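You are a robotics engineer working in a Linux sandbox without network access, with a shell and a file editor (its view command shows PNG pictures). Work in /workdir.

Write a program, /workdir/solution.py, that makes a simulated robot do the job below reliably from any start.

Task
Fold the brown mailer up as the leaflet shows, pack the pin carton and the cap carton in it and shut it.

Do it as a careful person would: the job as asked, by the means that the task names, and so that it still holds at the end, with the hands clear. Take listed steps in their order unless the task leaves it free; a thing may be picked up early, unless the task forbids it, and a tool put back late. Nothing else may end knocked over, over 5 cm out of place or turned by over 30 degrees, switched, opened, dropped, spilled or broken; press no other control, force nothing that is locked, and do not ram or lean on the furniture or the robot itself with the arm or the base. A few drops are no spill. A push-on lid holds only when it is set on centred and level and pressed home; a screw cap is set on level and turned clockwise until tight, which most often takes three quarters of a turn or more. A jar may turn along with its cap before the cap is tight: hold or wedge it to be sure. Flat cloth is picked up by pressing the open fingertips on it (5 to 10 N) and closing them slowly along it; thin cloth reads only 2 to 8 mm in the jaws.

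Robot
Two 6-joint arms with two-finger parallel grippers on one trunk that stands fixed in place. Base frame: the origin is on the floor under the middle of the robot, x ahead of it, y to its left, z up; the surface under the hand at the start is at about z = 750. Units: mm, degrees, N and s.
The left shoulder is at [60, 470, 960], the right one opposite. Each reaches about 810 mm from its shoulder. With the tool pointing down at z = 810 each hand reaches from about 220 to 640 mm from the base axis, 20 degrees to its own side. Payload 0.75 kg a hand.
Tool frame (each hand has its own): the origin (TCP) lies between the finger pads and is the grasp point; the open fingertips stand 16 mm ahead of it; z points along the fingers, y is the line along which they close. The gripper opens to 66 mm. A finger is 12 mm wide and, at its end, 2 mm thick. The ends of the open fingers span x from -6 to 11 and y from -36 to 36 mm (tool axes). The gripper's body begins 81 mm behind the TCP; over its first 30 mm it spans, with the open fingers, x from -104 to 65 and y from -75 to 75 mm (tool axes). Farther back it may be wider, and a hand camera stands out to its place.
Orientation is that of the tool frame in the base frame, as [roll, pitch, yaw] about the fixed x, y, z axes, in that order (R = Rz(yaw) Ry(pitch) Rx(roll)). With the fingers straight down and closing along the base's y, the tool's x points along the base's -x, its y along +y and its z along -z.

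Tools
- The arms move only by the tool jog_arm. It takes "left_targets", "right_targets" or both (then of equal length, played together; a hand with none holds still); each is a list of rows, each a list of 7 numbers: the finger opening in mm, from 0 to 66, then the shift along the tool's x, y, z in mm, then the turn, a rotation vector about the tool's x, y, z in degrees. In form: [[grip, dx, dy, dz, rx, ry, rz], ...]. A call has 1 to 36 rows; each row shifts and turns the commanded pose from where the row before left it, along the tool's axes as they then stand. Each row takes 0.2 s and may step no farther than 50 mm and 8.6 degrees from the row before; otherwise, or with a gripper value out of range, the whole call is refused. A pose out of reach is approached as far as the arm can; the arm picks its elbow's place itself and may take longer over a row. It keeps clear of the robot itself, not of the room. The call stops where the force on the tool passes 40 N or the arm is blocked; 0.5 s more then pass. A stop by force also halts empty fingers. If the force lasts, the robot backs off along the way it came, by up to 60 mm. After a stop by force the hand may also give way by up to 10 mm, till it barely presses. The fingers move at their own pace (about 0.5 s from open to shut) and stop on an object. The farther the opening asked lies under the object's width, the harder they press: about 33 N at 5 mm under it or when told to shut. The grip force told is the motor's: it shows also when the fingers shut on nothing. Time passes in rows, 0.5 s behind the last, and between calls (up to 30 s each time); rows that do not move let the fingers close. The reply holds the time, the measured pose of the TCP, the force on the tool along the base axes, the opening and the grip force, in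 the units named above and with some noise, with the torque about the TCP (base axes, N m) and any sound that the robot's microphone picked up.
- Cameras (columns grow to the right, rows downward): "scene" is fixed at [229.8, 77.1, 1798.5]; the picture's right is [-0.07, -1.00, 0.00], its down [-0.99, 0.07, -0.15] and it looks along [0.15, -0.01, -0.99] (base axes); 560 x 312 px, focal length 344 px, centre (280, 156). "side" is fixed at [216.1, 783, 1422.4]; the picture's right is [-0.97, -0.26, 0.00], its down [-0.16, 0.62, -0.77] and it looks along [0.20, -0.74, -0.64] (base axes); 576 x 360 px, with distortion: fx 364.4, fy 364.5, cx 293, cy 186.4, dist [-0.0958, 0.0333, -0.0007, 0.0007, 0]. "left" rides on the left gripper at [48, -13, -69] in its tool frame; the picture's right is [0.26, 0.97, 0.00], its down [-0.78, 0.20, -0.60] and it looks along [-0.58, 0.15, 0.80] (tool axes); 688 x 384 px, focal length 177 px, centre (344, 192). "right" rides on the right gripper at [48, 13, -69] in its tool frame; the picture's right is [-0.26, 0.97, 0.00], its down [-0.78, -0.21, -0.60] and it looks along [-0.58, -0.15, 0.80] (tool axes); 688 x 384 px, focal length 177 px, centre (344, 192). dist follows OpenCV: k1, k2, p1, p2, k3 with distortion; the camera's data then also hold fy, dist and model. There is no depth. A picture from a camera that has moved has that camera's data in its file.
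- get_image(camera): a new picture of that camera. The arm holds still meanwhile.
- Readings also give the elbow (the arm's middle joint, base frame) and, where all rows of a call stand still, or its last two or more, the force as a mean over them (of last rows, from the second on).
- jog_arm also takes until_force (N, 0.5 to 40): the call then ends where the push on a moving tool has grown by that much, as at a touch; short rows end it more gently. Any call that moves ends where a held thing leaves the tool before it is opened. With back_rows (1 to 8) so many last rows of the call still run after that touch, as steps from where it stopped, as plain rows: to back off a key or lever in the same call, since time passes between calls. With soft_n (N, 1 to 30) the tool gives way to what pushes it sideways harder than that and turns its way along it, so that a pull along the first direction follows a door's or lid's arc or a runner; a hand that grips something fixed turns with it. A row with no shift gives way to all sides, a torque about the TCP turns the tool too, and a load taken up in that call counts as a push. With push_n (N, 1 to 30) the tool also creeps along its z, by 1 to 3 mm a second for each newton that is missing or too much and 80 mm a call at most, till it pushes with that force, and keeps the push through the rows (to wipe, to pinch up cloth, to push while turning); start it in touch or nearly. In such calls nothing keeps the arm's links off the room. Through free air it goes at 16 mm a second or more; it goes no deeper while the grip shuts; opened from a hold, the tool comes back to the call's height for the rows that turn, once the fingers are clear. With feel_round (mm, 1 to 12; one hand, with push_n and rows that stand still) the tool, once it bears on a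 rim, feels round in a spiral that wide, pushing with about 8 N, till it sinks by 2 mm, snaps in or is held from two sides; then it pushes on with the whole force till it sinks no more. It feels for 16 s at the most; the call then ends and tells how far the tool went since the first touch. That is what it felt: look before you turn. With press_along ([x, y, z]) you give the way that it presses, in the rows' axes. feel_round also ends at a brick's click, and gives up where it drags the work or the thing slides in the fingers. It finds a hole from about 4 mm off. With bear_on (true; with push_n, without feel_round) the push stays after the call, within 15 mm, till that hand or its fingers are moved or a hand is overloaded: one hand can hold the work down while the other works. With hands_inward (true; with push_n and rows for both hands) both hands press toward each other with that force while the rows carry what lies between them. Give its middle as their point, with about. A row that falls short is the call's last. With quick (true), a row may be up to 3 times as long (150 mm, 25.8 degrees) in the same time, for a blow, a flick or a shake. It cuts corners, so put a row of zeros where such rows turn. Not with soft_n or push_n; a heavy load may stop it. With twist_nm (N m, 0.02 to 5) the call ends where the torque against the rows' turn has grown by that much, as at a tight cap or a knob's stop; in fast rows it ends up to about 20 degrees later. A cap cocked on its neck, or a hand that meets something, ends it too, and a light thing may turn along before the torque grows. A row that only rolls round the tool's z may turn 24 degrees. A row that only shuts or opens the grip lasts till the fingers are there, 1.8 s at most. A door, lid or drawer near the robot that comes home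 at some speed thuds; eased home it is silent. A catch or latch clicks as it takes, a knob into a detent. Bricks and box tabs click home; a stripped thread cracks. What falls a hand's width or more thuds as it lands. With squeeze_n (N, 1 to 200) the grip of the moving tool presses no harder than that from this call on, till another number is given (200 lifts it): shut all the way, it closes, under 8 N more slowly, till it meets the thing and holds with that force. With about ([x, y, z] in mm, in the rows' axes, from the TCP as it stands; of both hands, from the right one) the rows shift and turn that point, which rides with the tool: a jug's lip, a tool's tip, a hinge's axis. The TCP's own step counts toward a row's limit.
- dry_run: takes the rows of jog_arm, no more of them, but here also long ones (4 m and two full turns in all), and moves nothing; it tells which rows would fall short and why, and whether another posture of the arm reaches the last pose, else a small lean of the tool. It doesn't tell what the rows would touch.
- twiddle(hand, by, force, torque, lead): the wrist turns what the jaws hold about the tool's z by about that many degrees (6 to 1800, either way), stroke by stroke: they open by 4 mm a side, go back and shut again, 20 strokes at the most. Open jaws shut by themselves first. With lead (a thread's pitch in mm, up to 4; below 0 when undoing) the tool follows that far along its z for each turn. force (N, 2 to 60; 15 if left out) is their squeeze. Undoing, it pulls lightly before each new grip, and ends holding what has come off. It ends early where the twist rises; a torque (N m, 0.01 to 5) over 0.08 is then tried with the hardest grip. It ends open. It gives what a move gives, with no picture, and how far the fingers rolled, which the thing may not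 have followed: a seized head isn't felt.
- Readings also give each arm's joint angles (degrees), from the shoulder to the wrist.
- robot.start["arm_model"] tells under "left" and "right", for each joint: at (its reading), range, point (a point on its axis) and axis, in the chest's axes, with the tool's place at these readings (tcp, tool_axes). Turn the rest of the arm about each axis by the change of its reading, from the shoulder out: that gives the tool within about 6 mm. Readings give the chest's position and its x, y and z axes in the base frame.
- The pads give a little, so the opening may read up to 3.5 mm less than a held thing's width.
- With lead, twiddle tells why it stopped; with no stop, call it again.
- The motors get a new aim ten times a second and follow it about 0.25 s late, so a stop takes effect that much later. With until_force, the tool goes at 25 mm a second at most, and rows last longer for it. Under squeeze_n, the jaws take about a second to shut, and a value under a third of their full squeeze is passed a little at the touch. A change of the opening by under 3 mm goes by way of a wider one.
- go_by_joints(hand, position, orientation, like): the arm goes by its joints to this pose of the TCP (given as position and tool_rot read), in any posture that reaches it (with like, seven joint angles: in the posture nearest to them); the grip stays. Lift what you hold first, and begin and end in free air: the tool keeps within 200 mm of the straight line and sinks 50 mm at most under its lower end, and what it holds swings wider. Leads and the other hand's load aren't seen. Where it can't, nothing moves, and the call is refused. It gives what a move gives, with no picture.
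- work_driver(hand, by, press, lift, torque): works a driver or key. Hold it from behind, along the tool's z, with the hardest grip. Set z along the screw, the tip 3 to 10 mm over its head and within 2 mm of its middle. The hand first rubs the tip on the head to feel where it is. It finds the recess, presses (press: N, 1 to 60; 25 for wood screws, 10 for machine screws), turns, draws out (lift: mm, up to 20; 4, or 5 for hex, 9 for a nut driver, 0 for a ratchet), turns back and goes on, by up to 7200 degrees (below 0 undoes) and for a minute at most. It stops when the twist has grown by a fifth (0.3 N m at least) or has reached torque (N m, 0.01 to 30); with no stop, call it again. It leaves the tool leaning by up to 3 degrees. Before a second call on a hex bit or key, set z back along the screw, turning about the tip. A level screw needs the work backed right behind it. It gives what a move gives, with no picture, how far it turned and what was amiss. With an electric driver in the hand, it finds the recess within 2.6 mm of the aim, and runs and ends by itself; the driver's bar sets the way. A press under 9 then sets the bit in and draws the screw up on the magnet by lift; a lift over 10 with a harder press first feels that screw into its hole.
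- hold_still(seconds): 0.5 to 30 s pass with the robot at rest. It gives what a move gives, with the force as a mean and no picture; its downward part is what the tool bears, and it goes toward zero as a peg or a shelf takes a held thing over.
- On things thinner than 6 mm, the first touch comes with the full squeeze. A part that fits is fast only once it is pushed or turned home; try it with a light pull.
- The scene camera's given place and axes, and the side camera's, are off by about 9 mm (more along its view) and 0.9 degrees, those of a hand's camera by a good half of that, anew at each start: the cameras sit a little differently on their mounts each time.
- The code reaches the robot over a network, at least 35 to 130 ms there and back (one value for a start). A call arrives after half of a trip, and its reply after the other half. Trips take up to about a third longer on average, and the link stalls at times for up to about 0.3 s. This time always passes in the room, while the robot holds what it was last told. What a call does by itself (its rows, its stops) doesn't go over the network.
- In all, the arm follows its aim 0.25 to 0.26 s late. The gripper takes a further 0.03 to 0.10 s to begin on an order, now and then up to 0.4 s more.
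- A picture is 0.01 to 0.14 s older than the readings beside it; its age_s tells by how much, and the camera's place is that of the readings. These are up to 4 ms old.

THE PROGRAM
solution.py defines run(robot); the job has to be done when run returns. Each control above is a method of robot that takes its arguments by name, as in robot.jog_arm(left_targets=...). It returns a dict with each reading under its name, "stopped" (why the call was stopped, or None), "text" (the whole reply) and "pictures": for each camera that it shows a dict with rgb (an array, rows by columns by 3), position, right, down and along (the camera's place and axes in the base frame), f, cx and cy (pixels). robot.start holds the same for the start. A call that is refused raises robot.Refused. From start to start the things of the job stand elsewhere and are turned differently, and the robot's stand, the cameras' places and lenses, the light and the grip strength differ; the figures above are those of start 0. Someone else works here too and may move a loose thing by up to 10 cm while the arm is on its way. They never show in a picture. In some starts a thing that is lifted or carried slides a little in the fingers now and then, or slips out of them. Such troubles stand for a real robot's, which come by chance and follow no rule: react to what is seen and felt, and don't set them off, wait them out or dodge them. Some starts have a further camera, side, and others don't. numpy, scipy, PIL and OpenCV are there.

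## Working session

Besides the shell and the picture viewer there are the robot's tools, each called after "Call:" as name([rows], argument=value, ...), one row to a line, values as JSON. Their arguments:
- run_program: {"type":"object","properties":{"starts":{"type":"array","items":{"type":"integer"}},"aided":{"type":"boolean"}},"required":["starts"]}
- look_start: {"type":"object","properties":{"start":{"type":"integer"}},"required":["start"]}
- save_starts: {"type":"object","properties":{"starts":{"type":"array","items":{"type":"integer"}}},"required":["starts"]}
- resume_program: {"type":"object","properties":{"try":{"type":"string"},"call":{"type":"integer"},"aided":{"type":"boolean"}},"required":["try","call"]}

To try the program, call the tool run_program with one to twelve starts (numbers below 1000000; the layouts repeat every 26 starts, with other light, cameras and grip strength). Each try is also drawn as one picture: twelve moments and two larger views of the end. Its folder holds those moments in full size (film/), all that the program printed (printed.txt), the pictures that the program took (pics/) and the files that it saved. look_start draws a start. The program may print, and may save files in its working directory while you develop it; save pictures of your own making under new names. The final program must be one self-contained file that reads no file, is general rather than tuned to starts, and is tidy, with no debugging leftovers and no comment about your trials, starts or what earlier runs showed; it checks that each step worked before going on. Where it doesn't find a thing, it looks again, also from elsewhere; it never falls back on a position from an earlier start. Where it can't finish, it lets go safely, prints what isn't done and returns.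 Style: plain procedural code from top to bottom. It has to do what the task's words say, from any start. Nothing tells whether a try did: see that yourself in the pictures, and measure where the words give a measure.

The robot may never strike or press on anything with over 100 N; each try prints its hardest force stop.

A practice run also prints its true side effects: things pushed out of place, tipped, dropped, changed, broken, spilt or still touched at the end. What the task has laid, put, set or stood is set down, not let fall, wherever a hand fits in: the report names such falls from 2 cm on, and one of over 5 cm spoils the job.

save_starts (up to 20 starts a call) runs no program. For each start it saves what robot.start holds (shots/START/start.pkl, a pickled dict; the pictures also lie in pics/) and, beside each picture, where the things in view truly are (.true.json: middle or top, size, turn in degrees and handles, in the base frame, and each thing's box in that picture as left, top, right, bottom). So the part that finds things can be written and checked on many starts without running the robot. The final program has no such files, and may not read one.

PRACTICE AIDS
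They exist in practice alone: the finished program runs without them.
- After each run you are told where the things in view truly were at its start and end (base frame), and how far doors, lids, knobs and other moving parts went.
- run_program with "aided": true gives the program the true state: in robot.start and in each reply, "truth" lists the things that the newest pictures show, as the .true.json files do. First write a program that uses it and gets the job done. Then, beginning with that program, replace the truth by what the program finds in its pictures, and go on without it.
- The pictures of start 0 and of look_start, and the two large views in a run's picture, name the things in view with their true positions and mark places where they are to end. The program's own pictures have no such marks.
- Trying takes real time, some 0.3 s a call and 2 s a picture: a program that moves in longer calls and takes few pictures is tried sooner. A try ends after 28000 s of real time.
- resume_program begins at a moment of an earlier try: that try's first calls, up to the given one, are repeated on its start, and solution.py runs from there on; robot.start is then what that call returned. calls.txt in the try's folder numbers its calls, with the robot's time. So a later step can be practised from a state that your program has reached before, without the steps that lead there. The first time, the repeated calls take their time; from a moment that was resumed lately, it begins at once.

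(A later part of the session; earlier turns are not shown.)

```bash
cd /workdir; cat src/b_see.py
```

```text
# ---------------------------------------------------------------- the mailer's shape
# Its frame: the origin under the middle of the floor, a towards the lid, b to the left, z up.

CARD = 2.6
OUTLINES = {
    'floor': [(-51.5, -88.2), (51.5, -88.2), (51.5, 88.2), (-51.5, 88.2)],
    'front wall': [(-51.5, 84.8), (-110.4, 84.8), (-110.4, 9), (-104, 7), (-100.5, 0), (-104, -7), (-110.4, -9),
                   (-110.4, -84.8), (-51.5, -84.8)],
    'back wall': [(51.5, -84.8), (110.4, -84.8), (110.4, 84.8), (51.5, 84.8)],
    'lid': [(110.4, -76.9), (210, -76.9), (210, 76.9), (110.4, 76.9)],
    'tuck flap': [(210, -73), (247, -73), (258, -68), (263, -57), (263, 57), (258, 68), (247, 73), (210, 73)],
}
HINGES = {'front wall': ('floor', 0, -51.5), 'back wall': ('floor', 0, 51.5), 'lid': ('back wall', 0, 110.4),
          'tuck flap': ('lid', 0, 210.0)}                 # parent, the axis across the crease, the crease's place
SIDE_PARTS = {
    'wing': ('lid', 76.9, [(114, 76.9), (203, 76.9), (203, 81), (186, 126), (160, 126), (140, 116), (124, 101), (114, 84)]),
    'back ear': ('back wall', 84.8, [(54.5, 84.8), (108.5, 84.8), (107, 104), (92, 130.6), (58, 130.6), (54.5, 126)]),
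    'front ear': ('front wall', 84.8, [(-54.5, 84.8), (-108.5, 84.8), (-107, 104), (-92, 130.6), (-58, 130.6), (-54.5, 126)]),
    'outer wall': ('floor', 88.2, [(-51.5, 88.2), (51.5, 88.2), (51.5, 147.3), (-51.5, 147.3)]),
    'wall top': ('outer wall', 147.3, [(-48.5, 147.3), (48.5, 147.3), (48.5, 154), (-48.5, 154)]),
    'inner wall': ('wall top', 154.0, [(-48.5, 154), (48.5, 154), (46.3, 210), (10, 210), (9, 212.4),
                                       (-9, 212.4), (-10, 210), (-46.3, 210)]),
}
for _side, _sign in SIDE.items():
    for _name, (_parent, _crease, _outline) in SIDE_PARTS.items():
        OUTLINES[_side + ' ' + _name] = [(a, _sign * b) for a, b in _outline]
        HINGES[_side + ' ' + _name] = (_side + ' ' + _parent if _parent in SIDE_PARTS else _parent, 1, _sign * _crease)


def edge_samples(outline):
    """Points along both rims of a panel, and the rim's direction at each."""
    corners = np.array(outline, float)
    points, directions = [], []
    for first, second in zip(corners, np.roll(corners, -1, 0)):
        length = np.linalg.norm(second - first)
        count = max(1, int(length / 4))
        for share in (np.arange(count) + 0.5) / count:
            for z in (0, CARD):
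                points.append([*(first + share * (second - first)), z])
                directions.append([*((second - first) / length), 0])
    return np.array(points), np.array(directions)


SAMPLES = {name: edge_samples(outline) for name, outline in OUTLINES.items()}


def panel_poses(angles):
    poses = {'floor': (np.eye(3), np.zeros(3))}
    for name, (parent, across, crease) in HINGES.items():
        angle = np.radians(angles.get(name, 0.0)) * np.sign(crease)
        fold = np.eye(3)
        fold[across, across] = fold[2, 2] = np.cos(angle)
        fold[2, across], fold[across, 2] = np.sin(angle), -np.sin(angle)
        pivot = np.array([0, 0, CARD / 2])
        pivot[across] = crease
        rotation, origin = poses[parent]
        poses[name] = (rotation @ fold, origin + rotation @ (pivot - fold @ pivot))
    return poses


def rim_points(angles, along=0.0):
    poses = panel_poses(angles)
    return np.vstack([(points + along * directions) @ poses[name][0].T + poses[name][1]
                      for name, (points, directions) in SAMPLES.items()])


# ---------------------------------------------------------------- seeing

def take(name):
    """A picture: brown is about 1 on card and 0 on the table, clear is 0 where the black robot hides the view."""
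    return prepare(name, STATE['robot'].get_image(camera=name)['pictures'][name])


def prepare(name, picture):
    rgb, lens = picture['rgb'], (picture['f'], picture['cx'] - 0.5, picture['cy'] - 0.5)
    if 'dist' in picture:
        given, wanted = (np.array([[lens[0], 0, lens[1]], [0, f, lens[2]], [0, 0, 1]]) for f in (picture['fy'], lens[0]))
        rgb = cv2.undistort(rgb, given, np.array(picture['dist']), None, wanted)
    smooth = cv2.GaussianBlur(rgb.astype(np.float32), (0, 0), 0.7) + 6
    warmth = np.log(smooth[..., 0] / smooth[..., 2])
    redness = np.log(smooth[..., 0] / smooth[..., 1])
    light = smooth.max(2)
    counts, edges = np.histogram(warmth[light > 80], np.arange(-0.4, 1.2, 0.02))
    counts = np.convolve(counts, [1, 2, 3, 2, 1], 'same')
    grey = edges[np.argmax(np.sqrt(counts[:-18] * (counts[18:] + 0.002 * counts.max())) * (counts[:-18] + 1) ** 0.1)] + 0.01
    table = (np.abs(warmth - grey) < 0.04) & (light > 80)
    brown = (warmth - grey) / 0.36
    daylight = np.percentile(light[table], 70)
    clear = light > np.where(brown > 0.7, 0.22, 0.5) * daylight
    view = dict(name=name, brown=brown, clear=clear.astype(np.float32), lens=lens,
                blue=np.clip((grey - warmth) / 0.6, 0, 1) * (light > 50),
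                orange=np.clip((redness - np.median(redness[table]) - 0.03) / 0.35, 0, 1) * (light > 0.58 * daylight),
                axes=np.stack([picture['right'], picture['down'], picture['along']], 1), place=np.array(picture['position']))
    if name in SIDE:
        place, axes = STATE[name]['camera']
        rotation = view['axes'] @ axes.T
        view['joints'] = inverse(name, view['place'] - rotation @ place, Rotation.from_matrix(rotation).as_matrix())
    elif 'scene' in STATE:
        view['axes'], view['place'] = STATE['scene']
    return view


def camera_of(view, box, offsets=None, mount=None):
    """The camera's axes, place and lens in the frame of a mailer that lies at box = (x, y, yaw)."""
    axes, place = view['axes'], view['place']
    if view['name'] in SIDE:
        arm = STATE[view['name']]
        mount = arm['mount'] if mount is None else mount
        position, rotation = forward(view['name'], view['joints'] + (arm['offsets'] if offsets is None else offsets))[:2]
        axes, place = rotation @ arm['camera'][1] @ turn(mount[3:]), position + rotation @ (arm['camera'][0] + mount[:3])
    back = turn([0, 0, -box[2]])
    return back @ axes, back @ (place - [box[0], box[1], TABLE]), view['lens']


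def nudged(camera, by):
    return turn(by[3:6]) @ camera[0], camera[1] + by[:3], camera[2]


def project(camera, points):
    axes, place, (focal, column, row) = camera
    seen = (points - place) @ axes
    return np.array([column, row]) + focal * seen[..., :2] / np.maximum(seen[..., 2:], 8), seen[..., 2]


def sample(image, pixels):
    return map_coordinates(image, [pixels[..., 1], pixels[..., 0]], order=1)


def silhouette(camera, angles, shape):
    poses = panel_poses(angles)
    mask = np.zeros(shape, np.uint8)
    for name, outline in OUTLINES.items():
        corners = np.array(outline, float)
        rim = np.vstack([np.linspace(a, b, 4, endpoint=False) for a, b in zip(corners, np.roll(corners, -1, 0))])
        for z in (0, CARD / 2, CARD):
            pixels = project(camera, np.c_[rim, np.full(len(rim), z)] @ poses[name][0].T + poses[name][1])[0]
            cv2.fillPoly(mask, [np.round(np.clip(pixels, -4000, 4000) * 8).astype(np.int32)], 1, shift=3)
    return mask.astype(np.float32)


def rim_matches(view, camera, angles, reach):
    """Pair the model's outline with the nearest card-to-table edges of the picture, within reach pixels."""
    pixels, depth = project(camera, rim_points(angles))
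    tangent = project(camera, rim_points(angles, 1.0))[0] - pixels
    normal = tangent[:, ::-1] * [1, -1] / (np.linalg.norm(tangent, axis=1, keepdims=True) + 1e-9)
    mask = silhouette(camera, angles, view['brown'].shape)
    step = sample(mask, pixels - 1.6 * normal) - sample(mask, pixels + 1.6 * normal)
    normal *= np.where(step < 0, -1, 1)[:, None]
    outer = np.nonzero((np.abs(step) > 0.6) & (depth > 20) & (sample(mask, pixels + 5 * normal) < 0.3)
                       & (sample(mask, pixels - 4 * normal) > 0.7))[0]
    span = np.arange(-reach - 3, reach + 5)
    lines = pixels[outer, None] + span[None, :, None] * normal[outer, None]
    brown, clear = sample(view['brown'], lines), sample(view['clear'], lines) > 0.9
    k = np.arange(3, len(span) - 4)
    edge = ((brown[:, k] >= 0.5) & (brown[:, k + 1] < 0.5) & (brown[:, k - 2] > 0.65) & (brown[:, k - 2] < 1.7)
            & (brown[:, k + 3] < 0.4) & clear[:, k - 2] & clear[:, k] & clear[:, k + 1] & clear[:, k + 3])
    offset = span[k] + (brown[:, k] - 0.5) / np.maximum(brown[:, k] - brown[:, k + 1], 1e-6)
    nearest = np.argmin(np.where(edge, np.abs(offset), 1e9), 1)
    rows = np.arange(len(outer))
    found = edge[rows, nearest]
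    index = outer[found]
    visible = clear[:, reach] & clear[:, reach + 6]
    return index, normal[index], pixels[index] + offset[rows, nearest][found, None] * normal[index], outer[visible]


def misses(camera, points, matches):
    index, normal, pixels = matches[:3]
    return ((project(camera, points[index])[0] - pixels) * normal).sum(1)


def fit_outline(views, model, spread, reaches=(30, 22, 16, 11, 8, 6, 4, 3, 3)):
    """Adjust the parameters of model(x) -> (cameras, angles), each within about its spread, to the pictures' edges."""
    spread = np.array(spread, float)
    x = np.zeros(len(spread))
    for reach in reaches:
        cameras, angles = model(x * spread)
        matches = [rim_matches(view, camera, angles, reach) for view, camera in zip(views, cameras)]

        def errors(trial):
            cameras, angles = model(trial * spread)
            points = rim_points(angles)
            return np.concatenate([misses(camera, points, each) for camera, each in zip(cameras, matches)])

        error = errors(x)
        slopes = np.stack([(errors(x + 0.01 * unit) - error) * 100 for unit in np.eye(len(x))], 1)
        step, scale = np.zeros(len(x)), max(1.0, reach / 4)
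        for _ in range(4):
            weights = 1 / (1 + ((error + slopes @ step) / scale) ** 2) / (3 * scale) ** 2
            information = slopes.T @ (slopes * weights[:, None]) + np.eye(len(x))
            step = -np.linalg.solve(information, slopes.T @ (weights * error) + x)
        x = x + step
    share = len(error) / max(40, sum(len(each[3]) for each in matches))
    return x * spread, share, matches


def plan_view(view, image, height, cell, centre, half):
    """An image laid out on a level plane of the base frame, half cells each way: rows run along x, columns along y."""
    x, y = np.mgrid[-half[0]:half[0] + 1, -half[1]:half[1] + 1] * cell + np.reshape(centre[:2], (2, 1, 1))
    pixels, depth = project(camera_of(view, np.zeros(3)), np.stack([x, y, np.full(x.shape, height)], -1))
    return (sample(image, pixels) * (depth > 20)).astype(np.float32)


def card_votes(view):
    return np.where((view['brown'] > 0.5) & (view['brown'] < 2.2), 1.0, -1.0) * view['clear']


def find_mailer(view, near, span, yaws):
    """Search a picture for the mailer, folded as it is thought to be, within span mm; gives (x, y, yaw) and a score."""
    reach = int(span / 4)
    plan = plan_view(view, card_votes(view), 0, 4.0, near, (85 + reach, 85 + reach))
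    eye = camera_of(view, [*near[:2], 0])[1]
    poses = panel_poses(STATE['angles'])
    best = (-1e9, None)
    for yaw in yaws:
        shape = np.zeros((171, 171), np.float32)
        for name, outline in OUTLINES.items():
            corners = (np.c_[outline, np.full(len(outline), CARD / 2)] @ poses[name][0].T + poses[name][1]) @ turn([0, 0, yaw]).T
            shadow = eye[:2] + (corners[:, :2] - eye[:2]) * eye[2] / (eye[2] - corners[:, 2:])
            cv2.fillPoly(shape, [np.round((shadow[:, ::-1] / 4 + 85) * 8).astype(np.int32)], 1, shift=3)
        scores = cv2.matchTemplate(plan, 1.5 * shape - 0.5 * cv2.dilate(shape, np.ones((11, 11))), cv2.TM_CCORR) / shape.sum()
        row, column = np.unravel_index(np.argmax(scores), scores.shape)
        if scores[row, column] > best[0]:
            best = (scores[row, column], np.array([near[0] + 4.0 * (row - reach), near[1] + 4.0 * (column - reach), yaw]))
    return best[1], best[0]


def sight_blank(view):
    """The flat blank's place as one picture gives it, that picture's edge matches and its camera; None if it is not seen well."""
    box, score = find_mailer(view, (370, 0), 260, range(-66, 67, 3))
    camera = camera_of(view, box)
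    _, share, matches = fit_outline([view], lambda x: ([nudged(camera, x)], {}), [15, 15, 12, 4, 4, 4],
                                       (40, 30, 22, 16, 11, 8, 6, 4, 3, 3) if view['name'] in SIDE else (6, 4, 3, 2))
    return (box, matches[0]) if score > 0.2 and share > 0.65 and len(matches[0][0]) > 100 else None


def calibrate_scene(view):
    """Correct the fixed camera's pose by the blank, whose place the hands' cameras have given."""
    camera = camera_of(view, STATE['box'])
    by, share, _ = fit_outline([view], lambda x: ([nudged(camera, x)], {}), [9, 9, 14, 0.9, 0.9, 0.9], (16, 12, 8, 6, 4, 3, 2, 2))
    axes, place, _ = nudged(camera, by)
    if share > 0.7:
        STATE['scene'] = (box_axes() @ axes, to_base(place))
    return share > 0.7


def overlap(views, box, angles):
    return sum((card_votes(view) * silhouette(camera_of(view, box), angles, view['brown'].shape)).sum() for view in views)


def fit_mailer(views, spreads):
    """Refine the mailer's place and the named fold angles; gives the share of its outline that was found."""
    box, angles, count = STATE['box'], STATE['angles'], len(views)

    def model(x):
        cameras = [nudged(camera_of(view, box + x[:3]), np.r_[x[3 + 3 * k:6 + 3 * k], 0, 0, 0]) for k, view in enumerate(views)]
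        return cameras, {**angles, **{name: angles.get(name, 0) + by for name, by in zip(spreads, x[3 + 3 * count:])}}

    x, share, _ = fit_outline(views, model, [10, 10, 5] + [0.8] * 3 * count + list(spreads.values()), (9, 7, 5, 4, 3, 2, 2))
    STATE.update(box=box + x[:3], angles=model(x)[1])
    return share


def solve_calibration(sightings):
    """Fit the blank's place and each arm's joint offsets and camera mount; gives each picture's mean miss."""
    spread = np.array([100, 100, 30] + [1.5, 1, 1, 4, 2, 3, 5, 5, 5, 0.6, 0.6, 0.6] * 2, float)
    start = np.r_[np.median([box for _, box, _ in sightings], 0), np.zeros(24)]
    points = rim_points({})

    def errors(x):
        own = {'left': x[3:15], 'right': x[15:]}
        return [misses(camera_of(view, x[:3], own[view['name']][:6], own[view['name']][6:]), points, matches)
                for view, _, matches in sightings]

    x = least_squares(lambda x: np.concatenate([each / 8 for each in errors(x)] + [(x - start) / spread]), start, x_scale=spread).x
    STATE['box'] = x[:3]
    STATE['left'].update(offsets=x[3:9], mount=x[9:15])
    STATE['right'].update(offsets=x[15:21], mount=x[21:])
    return [np.abs(each).mean() for each in errors(x)]


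def calibrate():
    """Look at the flat blank from several postures of each arm, to learn where it lies and how arms and cameras misread."""
    postures = [((-60, 30, 130), 0, 0, 180), ((-30, 150, 75), 90, 45, 180), ((-30, 40, 100), 135, 35, 180),
                ((0, 120, 105), 0, 0, 90), ((0, 100, 85), 90, 40, 90)]
    take_aim()
    for hand in SIDE:
        rest(hand)
    guess = (sight_blank(take('scene')) or [np.array([350.0, 0, 0])])[0]
    sightings = []
    for hand, side in SIDE.items():
        for (a, b, z), towards, lean, camera in postures:
            STATE['box'] = np.array([np.clip(guess[0], 330, 400), side * np.clip(side * guess[1], -20, 45), 0])
            jump(hand, (a, side * b, z), own(hand, towards, lean, camera), grip=66)
            view = take(hand)
            sighting = sight_blank(view)
            if sighting:
                sightings.append((view, *sighting))
                guess = sighting[0]
        rest(hand)
    while True:
        require(all(sum(view['name'] == hand for view, _, _ in sightings) >= 4 for hand in SIDE), 'the blank was not seen well enough')
        miss = solve_calibration(sightings)
        tell('cal %s %s' % (f0(miss, 1), f0(STATE['box'], 1)))
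        if max(miss) < 1.5:
            break
        del sightings[int(np.argmax(miss))]
    STATE.pop('scene', None)
    require(calibrate_scene(take('scene')), 'the fixed camera does not show the blank where the hands saw it')


def angle(name):
    return STATE['angles'].get(name, 0.0)


def choose(views, choices):
    """Of several sets of fold angles, adopt the one whose outline covers the card in the pictures best."""
    STATE['angles'] = max(({**STATE['angles'], **choice} for choice in choices), key=lambda each: overlap(views, STATE['box'], each))


def locate(hand=None, unsure=(), here=False):
    """Find the mailer anew, from above and with one hand's camera; unsure lists, for doubtful folds, how they may stand.

    Gives how far, in mm, it was from where it was thought to be."""
    if hand and not here:
        jump(hand, (10, 225 * SIDE[hand], 200), own(hand, 90, 50, 90), grip=66)
    views = [take(name) for name in ('scene', hand) if name]
    before = STATE['box']
    for choices in unsure:
        choose(views, choices)
    angles = STATE['angles']
    found = find_mailer(views[0], before, 132, before[2] + np.arange(-45, 46, 3))[0]
    moved = overlap(views[:1], found, angles) > 1.05 * overlap(views[:1], before, angles)
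    fits = []
    for box in [before] + [found] * int(moved):
        STATE.update(box=box, angles=angles)
        spreads = {name: 4 for name in ('back wall', 'front wall') if angle(name) > 20}
        if angle('back wall') > 20:
            spreads.update({name: 3 for name in ('lid', 'tuck flap', 'left wing', 'right wing')})
        for _ in range(2 if unsure else 1):
            for choices in unsure:
                choose(views, choices)
                spreads.update({name: 10 for name in choices[0] if name in spreads})
            share = fit_mailer(views, spreads)
        fits.append((share, STATE['box'], STATE['angles']))
    share, STATE['box'], STATE['angles'] = max(fits, key=lambda fit: fit[0])
    report(views, share)
    require(share > 0.45, 'the mailer is not seen as it should be')
    return np.linalg.norm((STATE['box'] - before) * [1, 1, 2])


def one_of(name, *angles):
    return [{name: each} for each in angles]


def check_place():
    """A last look before a hand comes down on the mailer."""
    require(locate() < 20, 'the mailer has moved')
```

```bash
cd /workdir; cat src/d_pack.py
```

```text
# ---------------------------------------------------------------- the cartons

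CARTONS = {'left': ('pin carton', 'blue', (80.0, 54.0, 17.0)), 'right': ('cap carton', 'orange', (66.0, 46.0, 18.0))}
SWEPT = ((230, 520, 265), (340, 410, 360), (200, 555, 215), (200, 650, 135))        # x from, x to and |y| of where the work passes low


def find_carton(view, hand, near, span, cell, yaws, lift=0.0):
    """Search a picture for a carton's top, a coloured frame round a white label; gives (x, y, yaw) and a score."""
    _, colour, (length, width, height) = CARTONS[hand]
    half, reach = int(56 / cell), (np.array(span) / cell).astype(int)
    plan = plan_view(view, view[colour], height + lift, cell, near, half + reach)
    plan = cv2.morphologyEx(plan, cv2.MORPH_TOPHAT, cv2.getStructuringElement(cv2.MORPH_ELLIPSE, (int(27 / cell) | 1,) * 2))
    x, y = np.mgrid[-half:half + 1, -half:half + 1] * cell
    blur = max(cell, 0.6 * np.linalg.norm(camera_of(view, [*near[:2], 0])[1]) / view['lens'][0])
    best = (-1.0, None)
    for yaw in yaws:
        along, across = (np.abs(x * way[0] + y * way[1]) for way in (heading(yaw), heading(yaw + 90)))
        top, label = (np.clip(0.5 + np.minimum(share * length / 2 - along, share * width / 2 - across) / blur / 2.5, 0, 1)
                      for share in (1.0, 0.78))
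        frame = (top - label - (top - label).mean()).astype(np.float32)
        power = cv2.matchTemplate(plan ** 2, np.ones_like(frame), cv2.TM_CCORR)
        scores = cv2.matchTemplate(plan, frame, cv2.TM_CCORR) / np.sqrt((power + 0.002 * frame.size) * (frame ** 2).sum())
        row, column = np.unravel_index(np.argmax(scores), scores.shape)
        if scores[row, column] > best[0]:
            best = (scores[row, column], np.array([near[0] + cell * (row - reach[0]), near[1] + cell * (column - reach[1]), yaw]))
    return best[1], best[0]


def seek_carton(hand):
    """Where a carton lies on the table, seen from above or else by a hand's camera."""
    for camera in ('scene', hand, OTHER[hand]):
        if camera in SIDE:
            jump(camera, to_box((400, 270 * SIDE[camera], TABLE + 280)), box_axes().T @ own(camera, 90, 0, 90), grip=66)
        place, score = find_carton(take(camera), hand, (440, 0), (240, 590), 3.0, range(0, 180, 6)); tell('seek %s %.2f' % (f0(place), score))
        if camera in SIDE:
            rest(camera)
        if score > (0.55 if camera in SIDE else 0.42):
            return place
    raise Trouble('the %s is not to be seen' % CARTONS[hand][0])


def sight_carton(hand, near):
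    """A close look with the hand's own camera at a carton on the table."""
    view = take(hand)
    place = find_carton(view, hand, near, (120, 120), 3.0, near[2] + np.arange(-90, 90, 6))[0]
    place, score = find_carton(view, hand, place, (7, 7), 1.0, place[2] + np.arange(-6, 7, 1.5)); tell('sight %s %.2f' % (f0(place - near), score))
    require(score > 0.5, 'the %s is not under the hand' % CARTONS[hand][0])
    return place


def grasp_axes(yaw, tilt):
    """Fingers closing across a carton whose length lies along yaw; the camera is at that end and the body leans away from it."""
    return turn([0, 0, yaw]) @ turn([0, -tilt, 0]) @ tilted(0, 0, 0)


def over(place, height, tilt, grip=None):
    """The waypoint of a hand that grasps a carton at place = (x, y, yaw) of the base frame."""
    return way(to_box((*place[:2], TABLE + height)), box_axes().T @ grasp_axes(place[2], tilt), grip)


def clear_of_box(point, rotation):
    """Whether the gripper, its fingertips at a point of the base frame, keeps off the box and its upright lid."""
    outline = np.vstack([GRIPPER, (GRIPPER + np.roll(GRIPPER, 2, 0)) / 2, [(-110, 0, -138), (3, 36, 16), (3, -36, 16)]])
    a, b, z = np.array([to_box(point + rotation @ (each - fingertip(0, 0))) for each in outline]).T
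    walls = (np.abs(a) < 58) & (np.abs(b) < 95) & (z < 68)
    lid = (np.abs(a - 52) < 28) & (np.abs(b) < 140) & (z < 225)
    return angle('back wall') < 30 or not (walls | lid).any()


def graspable(hand, place, tilt):
    poses = [(np.array([*place[:2], TABLE + height]), grasp_axes(place[2], tilt)) for height in (5, 80)]
    return all(within_reach(hand, *pose) and clear_of_box(*pose) for pose in poses)


def easy_yaw(hand, place):
    """Of the two ways round to grasp a carton, the one from which the wrist can turn it into the box."""
    x, y = place[:2] - shoulder(hand)[:2]
    bearing = np.degrees(np.arctan2(y, x))
    return bearing + SIDE[hand] * ((SIDE[hand] * (place[2] - bearing) - 30) % 180 + 30)


def holding(hand):
    return abs(opening(hand) - CARTONS[hand][2][1]) < 6


def pick(hand, place, tilt):
    """Grasp the carton that lies at place and lift it a little."""
    jump(hand, *over(place, 85, tilt)[:2], grip=66)
    for height, slip in ((30, 20), (6, 8)):
        seen = sight_carton(hand, place)
        require(np.linalg.norm(seen - place) < slip, 'the %s has moved' % CARTONS[hand][0])
        place = seen
        move(hand, [over(place, height, tilt)], pace=0.4 * height + 4)
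    require(lag(hand)[2] < 6, 'a finger came down on the %s' % CARTONS[hand][0])
    move(hand, [way(grip=CARTONS[hand][2][1] - 6), way(), way(), way()], pace=10); tell('grasp', hand)
    require(holding(hand), 'the %s is not in the fingers' % CARTONS[hand][0])
    STATE[hand]['holds'] = 'carton'
    move(hand, [over(place, 21, tilt)], pace=8); tell('lift', hand)
    return place


def in_the_way(hand, place, margin):
    length, width, _ = CARTONS[hand][2]
    for along, across in np.mgrid[-0.5:0.6:0.5, -0.5:0.6:0.5].reshape(2, -1).T:
        x, y, _ = to_base((along * length, across * width, 0), place)
        spot = tuple(float(v) for v in to_box((x, y, TABLE))[:2])
        if (any(near - margin < x < far + margin and abs(y) < wide + margin for near, far, wide in SWEPT)
                or any(cv2.pointPolygonTest(np.array(each, np.float32), spot, True) > -margin for each in OUTLINES.values())):
            return True
    return False


def park(hand, place):
    """Carry a carton, low over the table, to where it is out of the hands' way and lies well for packing.

    The table may end on the left, and cables lie on the right, so it goes little farther out than it was."""
    side = SIDE[hand]
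    widest = np.clip(place[1] + 25, 268, 390) if hand == 'left' else 345
    spots = [np.array([x, side * y, side * yaw]) for x in range(470, 590, 15) for y in np.arange(widest, 245, -15) for yaw in (40, 15, 90)]
    spots.sort(key=lambda spot: np.linalg.norm(spot[:2] - place[:2]) + 3 * max(0, spot[0] - 500))
    for spot in [each for each in spots if graspable(hand, each, 12) and not in_the_way(hand, each, 9)][:6]:
        for tilt in (12, -12, 0, 24, -24, 34, -34):
            for swivel in (spot[2] - place[2] + 90) % 180 - np.array([90, 270, -90]):
                for yaw in (place[2], place[2] + 180):
                    route = np.linspace([*place[:2], yaw], [*spot[:2], yaw + swivel], 13)
                    if abs(swivel) < 140 and all(graspable(hand, each, tilt) for each in route):
                        pick(hand, route[0], tilt)
                        move(hand, [over(each, 21, tilt) for each in route[3::3]], pace=14)
                        require(holding(hand), 'the %s slipped out of the fingers' % CARTONS[hand][0])
                        move(hand, [over(route[-1], 5.5, tilt)], pace=4); tell('parked', hand)
                        STATE[hand]['holds'] = None
                        move(hand, [way(grip=66), way(), way(), over(route[-1], 85, tilt)], pace=15)
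                        rest(hand)
                        return
    raise Trouble('the %s lies out of reach' % CARTONS[hand][0])


def clear_carton(hand):
    """See that a carton lies out of the way of the folding."""
    locate()
    place = seek_carton(hand)
    if in_the_way(hand, place, 3):
        park(hand, place)
        require(not in_the_way(hand, seek_carton(hand), -5), 'it does not lie where it was put')


def packed(view, hand):
    """Where a carton lies in the box, in the mailer's frame; None if it is not in it."""
    place, score = find_carton(view, hand, STATE['box'], (45, 75), 1.5, STATE['box'][2] + np.arange(-90, 90, 6), CARD); tell('packed %s %.2f' % (f0(to_box((*place[:2], TABLE))), score))
    point = to_box((*place[:2], TABLE))
    return point if score > 0.5 and abs(point[0]) < 30 and abs(point[1]) < 60 else None


def look_inside(hand):
    jump(hand, (-45, 130 * SIDE[hand], 170), own(hand, 120, 38, 110), grip=66)
    return take(hand)


def stow(hand, place, lift):
    """Carry the carton held at place over the side wall and set it down on its half of the floor, or lift mm higher.

    In the box the hand leans inwards, to keep its outer finger off the wall."""
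    side, width = SIDE[hand], CARTONS[hand][2][1]
    b = side * (57 - width / 2)

    def leaning(degrees):
        return turn([side * degrees, 0, 0]) @ grasp_axes(0, 12)

    beside = [*to_base((np.clip(where(hand)[0], 10, 130), side * 295, 0))[:2], STATE['box'][2]]
    move(hand, [over(each, 24, 12) for each in np.linspace(place, beside, 5)[1:]] + [way((10, side * 190, 24))], pace=16)
    check_place()
    move(hand, [way((0, side * 160, 80), leaning(0)), way((0, b + side, 80))], pace=20); tell('above', hand)
    require(holding(hand), 'the %s slipped out of the fingers' % CARTONS[hand][0])
    tip = where(hand)
    place, score = find_carton(take(hand), hand, to_base(tip), (30, 8), 1.5, STATE['box'][2] + np.arange(-9, 10, 3), tip[2] - 6)
    a = 1 + (np.clip(tip[0] - to_box((*place[:2], TABLE))[0], -22, 16) if score > 0.4 else 0); tell('held %.1f %.2f' % (a, score))
    move(hand, [way((a, b + side, 30 + lift), leaning(4)), way((a, b, 16 + lift), leaning(5)), way((a, b, 9.5 + lift))], pace=6); tell('down', hand)
    require(lag(hand)[2] < 9, 'the %s caught on something' % CARTONS[hand][0])
    STATE[hand]['holds'] = None
    move(hand, [way(None, leaning(8), width + 4), way(), way()], pace=6); tell('open', hand)
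    move(hand, [way((a, b, 34 + lift))], pace=6)
    move(hand, [way((-5, b + side * 3, 90), leaning(0)), way((-30, side * 150, 130))], pace=20); tell('out', hand)


def pack(hand):
    for each in SIDE:
        free_hand(each)
    locate()
    if np.abs((STATE['box'] - HOME) / (20, 20, 7)).max() > 1:
        clamp_front_wall('left' if STATE['box'][1] > 0 else 'right', 88)
        for each in SIDE:
            free_hand(each)
    locate(hand)
    view = look_inside(hand)
    if packed(view, hand) is None:
        other = packed(view, OTHER[hand])
        rest(hand)
        for _ in range(2):
            place = seek_carton(hand)
            place[2] = easy_yaw(hand, place)
            if graspable(hand, place, 12):
                break
            park(hand, place)
        stow(hand, pick(hand, place, 12), 18 if other is not None and SIDE[hand] * other[1] > -16 else 0)
        locate(hand)
        require(packed(look_inside(hand), hand) is not None, 'it is not seen in the box')
    rest(hand)
```

```bash
cd /workdir; cat src/e_shut.py src/f_main.py src/z_dev.py; cat lg; cat tools/v.py tools/ed.py
```

```text
# ---------------------------------------------------------------- the lid

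TUCKED = 114                                                # the tuck flap's angle at which it just clears the front wall


def clamp_side_wall(hand):
    """Pinch a finished side wall from the front and press it down."""
    side = SIDE[hand]
    rotation = turn([side * 3, 0, 0]) @ tilted(180, 40)
    point = np.array([-4, side * 85, 41])
    free_hand(OTHER[hand])
    locate()
    jump(hand, point - 120 * rotation[:, 2] + [0, side * 70, 0], rotation, grip=34)
    check_place()
    move(hand, [way(point - 100 * rotation[:, 2], rotation), way(point)], pace=18)
    move(hand, [way(grip=16), way(grip=0), way(), way()], pace=10)
    require(5 < opening(hand) < 15, 'the side wall is not in the fingers')
    STATE[hand]['holds'] = 'side wall'
    press_down(hand, 15, HOME + (16, 0, 0))


def fold_tuck(hand):
    """Pinch the tuck flap's end from the side and roll the wrist."""
    side, start = SIDE[hand], int(angle('tuck flap'))

    def at(degrees, grip, out=0):
        point, rotation = handle('tuck flap', (243, 55 * side), -108 * side, {**STATE['angles'], 'tuck flap': degrees}, side)
        return way(point - out * rotation[:, 2] + 2 * UP, rotation, grip)

    jump(hand, *at(start, 56, 130)[:2], grip=56)
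    move(hand, [at(start, 56 if start < 30 else 36)], pace=20)
    pinch(hand, 'tuck flap')
    move(hand, [at(each, 0) for each in np.linspace(start, 125, 25)], pace=9); tell('125', hand)
    pause(6)
    move(hand, [at(each, 0) for each in range(120, 74, -5)] + [at(75, 24), way(), at(75, 24, 40), at(75, 24, 130)], pace=14); tell('tuck', hand)
    STATE['angles']['tuck flap'] = 72


def fold_wing(hand):
    """The front finger of the open hand sweeps the wing round; then the hand closes over wing and lid, like a peg."""
    side = SIDE[hand]
    rotation = own(hand, 90, 72, 90)
    front = 1 if rotation[0, 1] < 0 else -1

    def at(a, b, grip=66):
        return way((a, side * b, 112), rotation, grip)

    jump(hand, (86, 215 * side, 130), rotation, front, 66)
    move(hand, [at(86, 110)], front, pace=20)
    move(hand, [at(40, 108), at(10, 102)], front, pace=6); tell('forward', hand, front)
    move(hand, [at(5, 90), at(8, 75), at(18, 58, 60), at(28, 47, 45)], front, pace=5); tell('round', hand, front)
    move(hand, [at(38, 47, 16), way()], front, pace=4); tell('peg', hand, front)
    pause(8)
    move(hand, [at(24, 52, 50), at(16, 75, 60), at(16, 100, 60), at(16, 200, 60)], front, pace=10); tell('wing', hand, front)
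    STATE['angles'].update({hand + ' wing': 88, 'back wall': 88, 'lid': 0})


def fold_flaps(hand):
    """Fold the wing on this hand's side, and the tuck flap if it still stands up."""
    flaps = [one_of('tuck flap', 0, 25, 50, 72), one_of(hand + ' wing', 0, 15, 40, 65, 88)]
    clamp_side_wall(OTHER[hand])
    locate(hand, flaps)
    if angle('tuck flap') < 55:
        fold_tuck(hand)
    fold_wing(hand)
    locate(hand, flaps)
    require(angle('tuck flap') > 55 and angle(hand + ' wing') > 75, 'they spring back too far')


def pin_front_wall(hand):
    """Press the shut fingers across the front wall's top edge, clear of the wings' way."""
    rotation = own(hand, 145, 48, 235)
    spot = np.array([-42, 20 * SIDE[hand], 58])
    jump(hand, (-55, 70 * SIDE[hand], 115), rotation, grip=0)
    check_place()
    move(hand, [way(spot + 16 * UP, rotation)], pace=15)
    move(hand, [way(spot), way(push=-14 * UP)], pace=3); tell('pinned', hand)
    require(lag(hand)[2] > -5, 'the finger missed the front wall')


def lid_slope():
    """How far the lid has come down: 0 is upright, 90 is shut."""
    return angle('back wall') + angle('lid') - 90


def straddle(slope, tuck, spare=0, out=0):
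    """The waypoint at which one of the right hand's fingertips lies on the lid and the other on the tuck flap."""
    angles = {**STATE['angles'], 'lid': slope + 90 - angle('back wall'), 'tuck flap': tuck}
    rear, front = (on_panel(panel, (a, -25), angles) for panel, a in (('lid', 178), ('tuck flap', 242)))
    lean = np.degrees(np.arctan2(rear[2] - front[2], rear[0] - front[0]))
    rotation = turn([0, -lean, 0]) @ own('right', 90, np.interp(slope, [5, 47, 72], [55, 28, 8]), 90)
    return way((rear + front) / 2 - out * rotation[:, 2], rotation, min(66, np.linalg.norm(rear - front) + spare))


def steer_lid(slopes):
    """Lead the pinched corner of lid and tuck flap along its arc, making up for how far the hand trails."""
    lead = np.zeros(3)
    for slope in slopes:
        if slope > lid_slope() - 4:
            point, rotation = straddle(slope, TUCKED)[:2]
            move('right', [way(point + lead, rotation)], pace=5); tell('%d %s w%.1f' % (slope, f0(where('right') - point), opening('right')), 'right')
            require(where('right')[2] - point[2] < 14, 'the lid caught on the box')
            lead = np.clip(lead + 0.8 * (point - where('right')), -10, 10)
            STATE['angles'].update({'back wall': 91, 'lid': slope - 1, 'tuck flap': TUCKED})


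def lower_lid():
    """Bring the lid down with the tuck flap bent under it, so that flap and wings go inside."""
    held = lid_slope() < 36
    if held:
        pin_front_wall('left')
        locate('right', here=True)
    point, rotation, grip, _ = straddle(lid_slope(), angle('tuck flap'), 20, 110)
    jump('right', point, rotation, grip=grip)
    move('right', [straddle(lid_slope(), angle('tuck flap'), 20)], pace=15); tell('round', 'right')
    start = max(6, lid_slope())
    move('right', [straddle(start, angle('tuck flap') + 8), straddle(start, TUCKED)], pace=9); tell('pinched w%.1f' % opening('right'), 'right')
    steer_lid([8, 18, 28, 38, 47])
    if held:
        tell('holder', 'left')
        move('left', [way(push=np.zeros(3)), way(where('left') + (-6, 6, 8)), way((-52, 50, 95)), way((-55, 150, 145))], pace=12)
    steer_lid([55, 63, 70])
    rest('left')


def press_lid():
    """Press the lid home with the rear finger of the open hand."""
    rotation = own('right', 90, 0, 90)
    rear = 1 if rotation[0, 1] > 0 else -1

    def at(slope, lean, grip, rise=0, push=None):
        angles = {**STATE['angles'], 'lid': slope + 90 - angle('back wall')}
        return way(on_panel('lid', (178, -14), angles) + rise * UP, turn([0, -lean, 0]) @ rotation, grip, push)

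    if where('right')[2] > 130:
        jump('right', *at(lid_slope(), 0, 66, 70)[:2], rear, 66)
    move('right', [at(max(77, lid_slope()), 12, 54), at(84, 0, 66)], rear, pace=4); tell('82', 'right', rear)
    move('right', [at(90, -5, 66, 0, -7 * UP)], rear, pace=3); tell('90', 'right', rear)
    pause(8)
    move('right', [way(push=np.zeros(3)), way(where('right', rear) + 20 * UP)], rear, pace=3)
    move('right', [way(where('right', rear) + 120 * UP)], rear); tell('end')


def shut_lid():
    stands = [[{'lid': lid, 'tuck flap': tuck} for lid in (0, 15, 30, 42, 52) for tuck in (60, 73)]
              + [{'lid': lid, 'tuck flap': tuck} for lid, tuck in ((66, 102), (78, 97), (90, 90))]]
    for hand in SIDE:
        free_hand(hand)
    locate('right', stands)
    if lid_slope() < 61:
        lower_lid()
    if lid_slope() < 85:
        press_lid()
        locate('right', stands)
    require(lid_slope() >= 85, 'it does not stay shut')

# ---------------------------------------------------------------- the job

def back_off():
    """Set down or let go of whatever the hands hold, and take them away."""
    for hand in SIDE:
        try:
            if STATE[hand]['holds'] == 'carton' and holding(hand):
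                tip = where(hand)
                if abs(tip[1]) < 170 and tip[2] > 30:
                    move(hand, [way((tip[0], tip[1], 85)), way((0, 190 * SIDE[hand], 85))])
                move(hand, [way((*where(hand)[:2], 6))], pace=8)
            if where(hand)[2] < 190:
                release(hand)
                move(hand, [way(where(hand) + (0, 40 * SIDE[hand], 40))])
        except Trouble as trouble:
            print('The %s hand could not draw back: %s' % (hand, trouble))
        STATE[hand]['holds'] = None
    try:
        for hand in SIDE:
            rest(hand)
        take_aim()
    except Trouble as trouble:
        print('The hands could not go to rest: %s' % trouble)


def attempt(title, step, *arguments):
    """Try a step a few times; each step begins by looking at how things stand and ends by checking its result."""
    for _ in range(4):
        try:
            step(*arguments)
            return True
        except Trouble as trouble:
            print('Trying to %s: %s' % (title, trouble)); tell()
            back_off()
    return False


def find_blank():
    calibrate()
    STATE['first x'] = STATE['box'][0]


STEPS = [('find the blank', find_blank),
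         ('move the pin carton aside', clear_carton, 'left'),
         ('move the cap carton aside', clear_carton, 'right'),
         ('raise the back wall', raise_back_wall),
         ('raise the front wall', raise_front_wall),
         ('fold in the right ears', fold_ears, 'right'),
         ('fold in the left ears', fold_ears, 'left'),
         ('roll the left side wall over', roll_side_wall, 'left'),
         ('roll the right side wall over', roll_side_wall, 'right'),
         ('pack the pin carton', pack, 'left'),
         ('pack the cap carton', pack, 'right'),
         ('fold the tuck flap and the left wing', fold_flaps, 'left'),
         ('fold the right wing', fold_flaps, 'right'),
         ('shut the lid', shut_lid)]


def run(robot):
    wake(robot)
    for number, step in enumerate(STEPS):
        if not attempt(*step):
            print('Not done: ' + '; '.join(each[0] for each in STEPS[number:]))
            return
    back_off()
    print('The mailer is folded, packed and shut.')

# ================= development only
import pickle, glob
np.set_printoptions(suppress=True, precision=1, linewidth=150)
import builtins
say = builtins.print
def logprint(*a):
    with open('log.txt', 'a') as f: say(*a, file=f)
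DEV = dict(n=0, log=[], truth={})
class Proxy:
    def __init__(s, r): s.r = r; s.start = r.start; s.Refused = r.Refused
    def __getattr__(s, k):
        def call(**kw):
            r = getattr(s.r, k)(**kw); DEV['n'] += 1
            DEV['truth'] = {t['name']: t for t in r.get('truth', [])} or DEV['truth']
            if k == 'get_image':
                pickle.dump((r, {a: b for a, b in STATE.items() if a not in ('robot', 'reply')}), open('p%d_%s.pkl' % (DEV['n'], kw['camera']), 'wb'))
            else:
                snd = [l[:200] for l in r['text'].split('\n') if any(w in l.lower() for w in ('sound', 'heard', 'short', 'reach', 'clear of'))]
                if snd: print('   #', DEV['n'], *snd)
                DEV['log'].append((DEV['n'], k, {h: dict(STATE[h]) for h in SIDE}, {a: b for a, b in r.items() if a not in ('pictures', 'text')}))
            return r
        return call
SH = {'left':'L','right':'R','front':'f','back':'b','outer':'out','inner':'in','wall':'','ear':'e','top':'top','lid':'lid','wing':'w','tuck':'tuck','flap':''}
def f0(v, n=0): return '(' + ' '.join('%.*f' % (n, x) for x in v) + ')'
def parts():
    o = []; s = ''
    for n, t in DEV['truth'].items():
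        if 'now' in t and abs(t['now']) > 1 and not any(w in n for w in DEV.get('hide', ())): o.append(''.join(SH[w] for w in n.split()[2:]) + '=%d' % round(t['now']))
        elif n == 'brown mailer':
            q = to_box(t['centre']); s = '[%d %d %d y%d%s] ' % (round(q[0]), round(q[1]), round(q[2]), round(t['yaw'] + 90 - STATE['box'][2]), ' t%d' % t['tilt'] if t['tilt'] > 1 else '')
    return s + ' '.join(sorted(o))
def felt(hand): return box_axes().T @ np.array(STATE['reply'][hand + '_ft_force'])
def tell(tag='', h=None, finger=0):
    s = '%d %s' % (DEV['n'], tag)
    if h:
        p, R = STATE[h]['goal']; g = to_box(p + R @ fingertip(finger, STATE[h]['grip'])); w = where(h, finger)
        s += ' %s%s e%s F%s' % (h[0], f0(w), f0(w - g, 1), f0(felt(h)))
        if STATE[h]['grip'] < STATE['reply'][h + '_grip_width'] - 1: s += ' g%.1f' % STATE['reply'][h + '_grip_width']
    print(s, parts())
def ang(n): return DEV['truth'].get('brown mailer '+n,{}).get('now',-999)
def pic(c, tag=''):
    STATE['robot'].get_image(camera=c); tell('pic ' + c + ' ' + tag)
def mark(name):
    pickle.dump(({a: b for a, b in STATE.items() if a not in ('robot', 'reply')}, DEV['n']), open('mark_%s.pkl' % name, 'wb')); print('== mark', name, 'call', DEV['n'])
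def rundir(run):
    r = str(run).split('.'); return glob.glob('/workdir/runs/%03d_' % int(r[0]) + ('start' + r[1] if r[1:] else '*'))[0]
def resume(robot, run, name):
    st, DEV['n'] = pickle.load(open(rundir(run) + '/mark_%s.pkl' % name, 'rb'))
    STATE.update(st); STATE.update(robot=Proxy(robot), reply=robot.start); DEV['truth'] = {t['name']: t for t in robot.start.get('truth', [])}
def begin(robot):
    wake(Proxy(robot)); DEV['truth'] = {t['name']: t for t in robot.start.get('truth', [])}
def run(robot):
    globals()['print'] = logprint
    try: trial(robot)
    except Trouble as e: say('TROUBLE', e); tell()
    finally: pickle.dump(DEV['log'], open('log.pkl', 'wb'))
def dry(hand, point, R, grip, finger):
    R = box_axes() @ R; p = to_base(point) - R @ fingertip(finger, grip); p0, R0 = read_pose(hand)
    r = STATE['robot'].r.dry_run(**{hand + '_targets': [[float(grip), *map(float, R0.T @ (p - p0)), *map(float, turn_of(R0.T @ R))]]})
    return r['text']
def retruth(off=(2,0)):
    t = DEV['truth']['brown mailer']; STATE['box'] = np.array([t['centre'][0]+off[0], t['centre'][1]+off[1], t['yaw']+90.])
def DEVHOOK(*a): pass
def resume_pic(robot, run, n):
    st = pickle.load(open(glob.glob(rundir(run) + '/p%d_*.pkl' % n)[0], 'rb'))[1]; DEV['n'] = n
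    STATE.update(st); STATE.update(robot=Proxy(robot), reply=robot.start); DEV['truth'] = {t['name']: t for t in robot.start.get('truth', [])}

def true_carton(hand):
    t = DEV['truth'][CARTONS[hand][0]]; return to_box(t['centre'])[:2], t['yaw'] - STATE['box'][2]
def cartons(): print('  ', *['%s%s y%d t%d' % (n[:3], f0(to_box(t['centre'])), t['yaw'] - STATE['box'][2], t['tilt']) for n, t in DEV['truth'].items() if 'carton' in n])

def report(views, share):
    s = 'LOC %s %s sh%.2f' % ('+'.join(v['name'][0] for v in views), f0(STATE['box'], 1), share)
    s += ' {' + ' '.join(''.join(SH[w] for w in n.split()) + '=%d' % round(a) for n, a in sorted(STATE['angles'].items()) if abs(a) > 2 and (len(views) > 1 or n.split()[0] not in SIDE)) + '}'
    tell(s)
def chain(robot, first=0, last=99, tries=4):
    import time
    t0 = time.time()
    for k, (title, step, *args) in enumerate(STEPS[first:last], first):
        n = 0
        for n in range(tries):
            try: step(*args); break
            except Trouble as e: print('!! %s: %s' % (title, e)); tell(); DEV.setdefault('fails', []).append('%d:%s' % (k, str(e)[:50])); back_off()
        else:
            print('GAVE UP', k, title); break
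        mark('s%d' % k)
    else:
        if last >= len(STEPS): back_off()
    say('SUMMARY step', k, 't', STATE['reply']['t'], 'real', int(time.time() - t0), DEV.get('fails', ''), parts())
#!/bin/bash
# lg run.start from-mark to-mark [hide-regex]
d=$(ls -d /workdir/runs/$(printf %03d ${1%.*})_start${1#*.})
awk -v a="== mark s$2 " -v b="== mark s$3 " -v f=$2 'BEGIN{p=(f<0)} index($0,b){p=0} p{print} index($0,a){p=1}' $d/log.txt | sed -E "s/ ?\b(${4:-XXX})=-?[0-9]+//g" | cut -c1-${W:-175}
import sys,glob,cv2,numpy as np
# v.py run [cols] [scale] names...   names: call numbers of pics or f<k> for film frames
_r=sys.argv[1].split('.'); run=glob.glob(f'/workdir/runs/{int(_r[0]):03d}_'+('start'+_r[1] if _r[1:] else '*'))[0]; cols=int(sys.argv[2]); sc=float(sys.argv[3])
import pickle
ims=[]
for n in sys.argv[4:]:
    crop=None
    if ':' in n: n,c=n.split(':'); crop=[int(x) for x in c.split(',')]
    if n[0]=='f': im=cv2.imread(glob.glob(f'{run}/film/{int(n[1:]):02d}_*')[0])
    else:
        r=pickle.load(open(glob.glob(f'{run}/p{n}_*.pkl')[0],'rb'))[0]; im=list(r['pictures'].values())[0]['rgb'][:,:,::-1].copy()
        im=(255*(im/255.)**0.8).astype(np.uint8)
    if crop: im=im[crop[1]:crop[3],crop[0]:crop[2]]; im=cv2.resize(im,None,fx=600/im.shape[1],fy=600/im.shape[1],interpolation=cv2.INTER_CUBIC)
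    im=cv2.resize(im,None,fx=sc,fy=sc,interpolation=cv2.INTER_CUBIC if sc>1 else cv2.INTER_AREA)
    cv2.putText(im,n,(3,16),0,0.6,(0,255,255),2); ims.append(im)
h=max(x.shape[0] for x in ims); w=max(x.shape[1] for x in ims); rows=-(-len(ims)//cols)
M=np.zeros((h*rows,w*cols,3),np.uint8)
for k,x in enumerate(ims): M[k//cols*h:k//cols*h+x.shape[0],k%cols*w:k%cols*w+x.shape[1]]=x
cv2.imwrite('/workdir/view/a.png',M)
def ed(f,*pairs):
    p='/workdir/src/'+f+'.py'; s=open(p).read()
    for a,b in zip(pairs[::2],pairs[1::2]):
        assert s.count(a)==1,(s.count(a),a); s=s.replace(a,b)
    open(p,'w').write(s)
def fn(f,name,text):
    import re
    p='/workdir/src/'+f+'.py'; s=open(p).read()
    m=re.search(r'^def %s\(.*?(?=^\S|\Z)'%name,s.replace('\n\n\n#','\n\n\n#'),re.S|re.M) if False else None
    i=s.index('\ndef %s('%name)+1; m=re.search(r'\n\n\n(?=\S)',s[i:]); j=i+m.start() if m else len(s)
    open(p,'w').write(s[:i]+text.strip('\n')+(s[j:] if m else '\n'))
```

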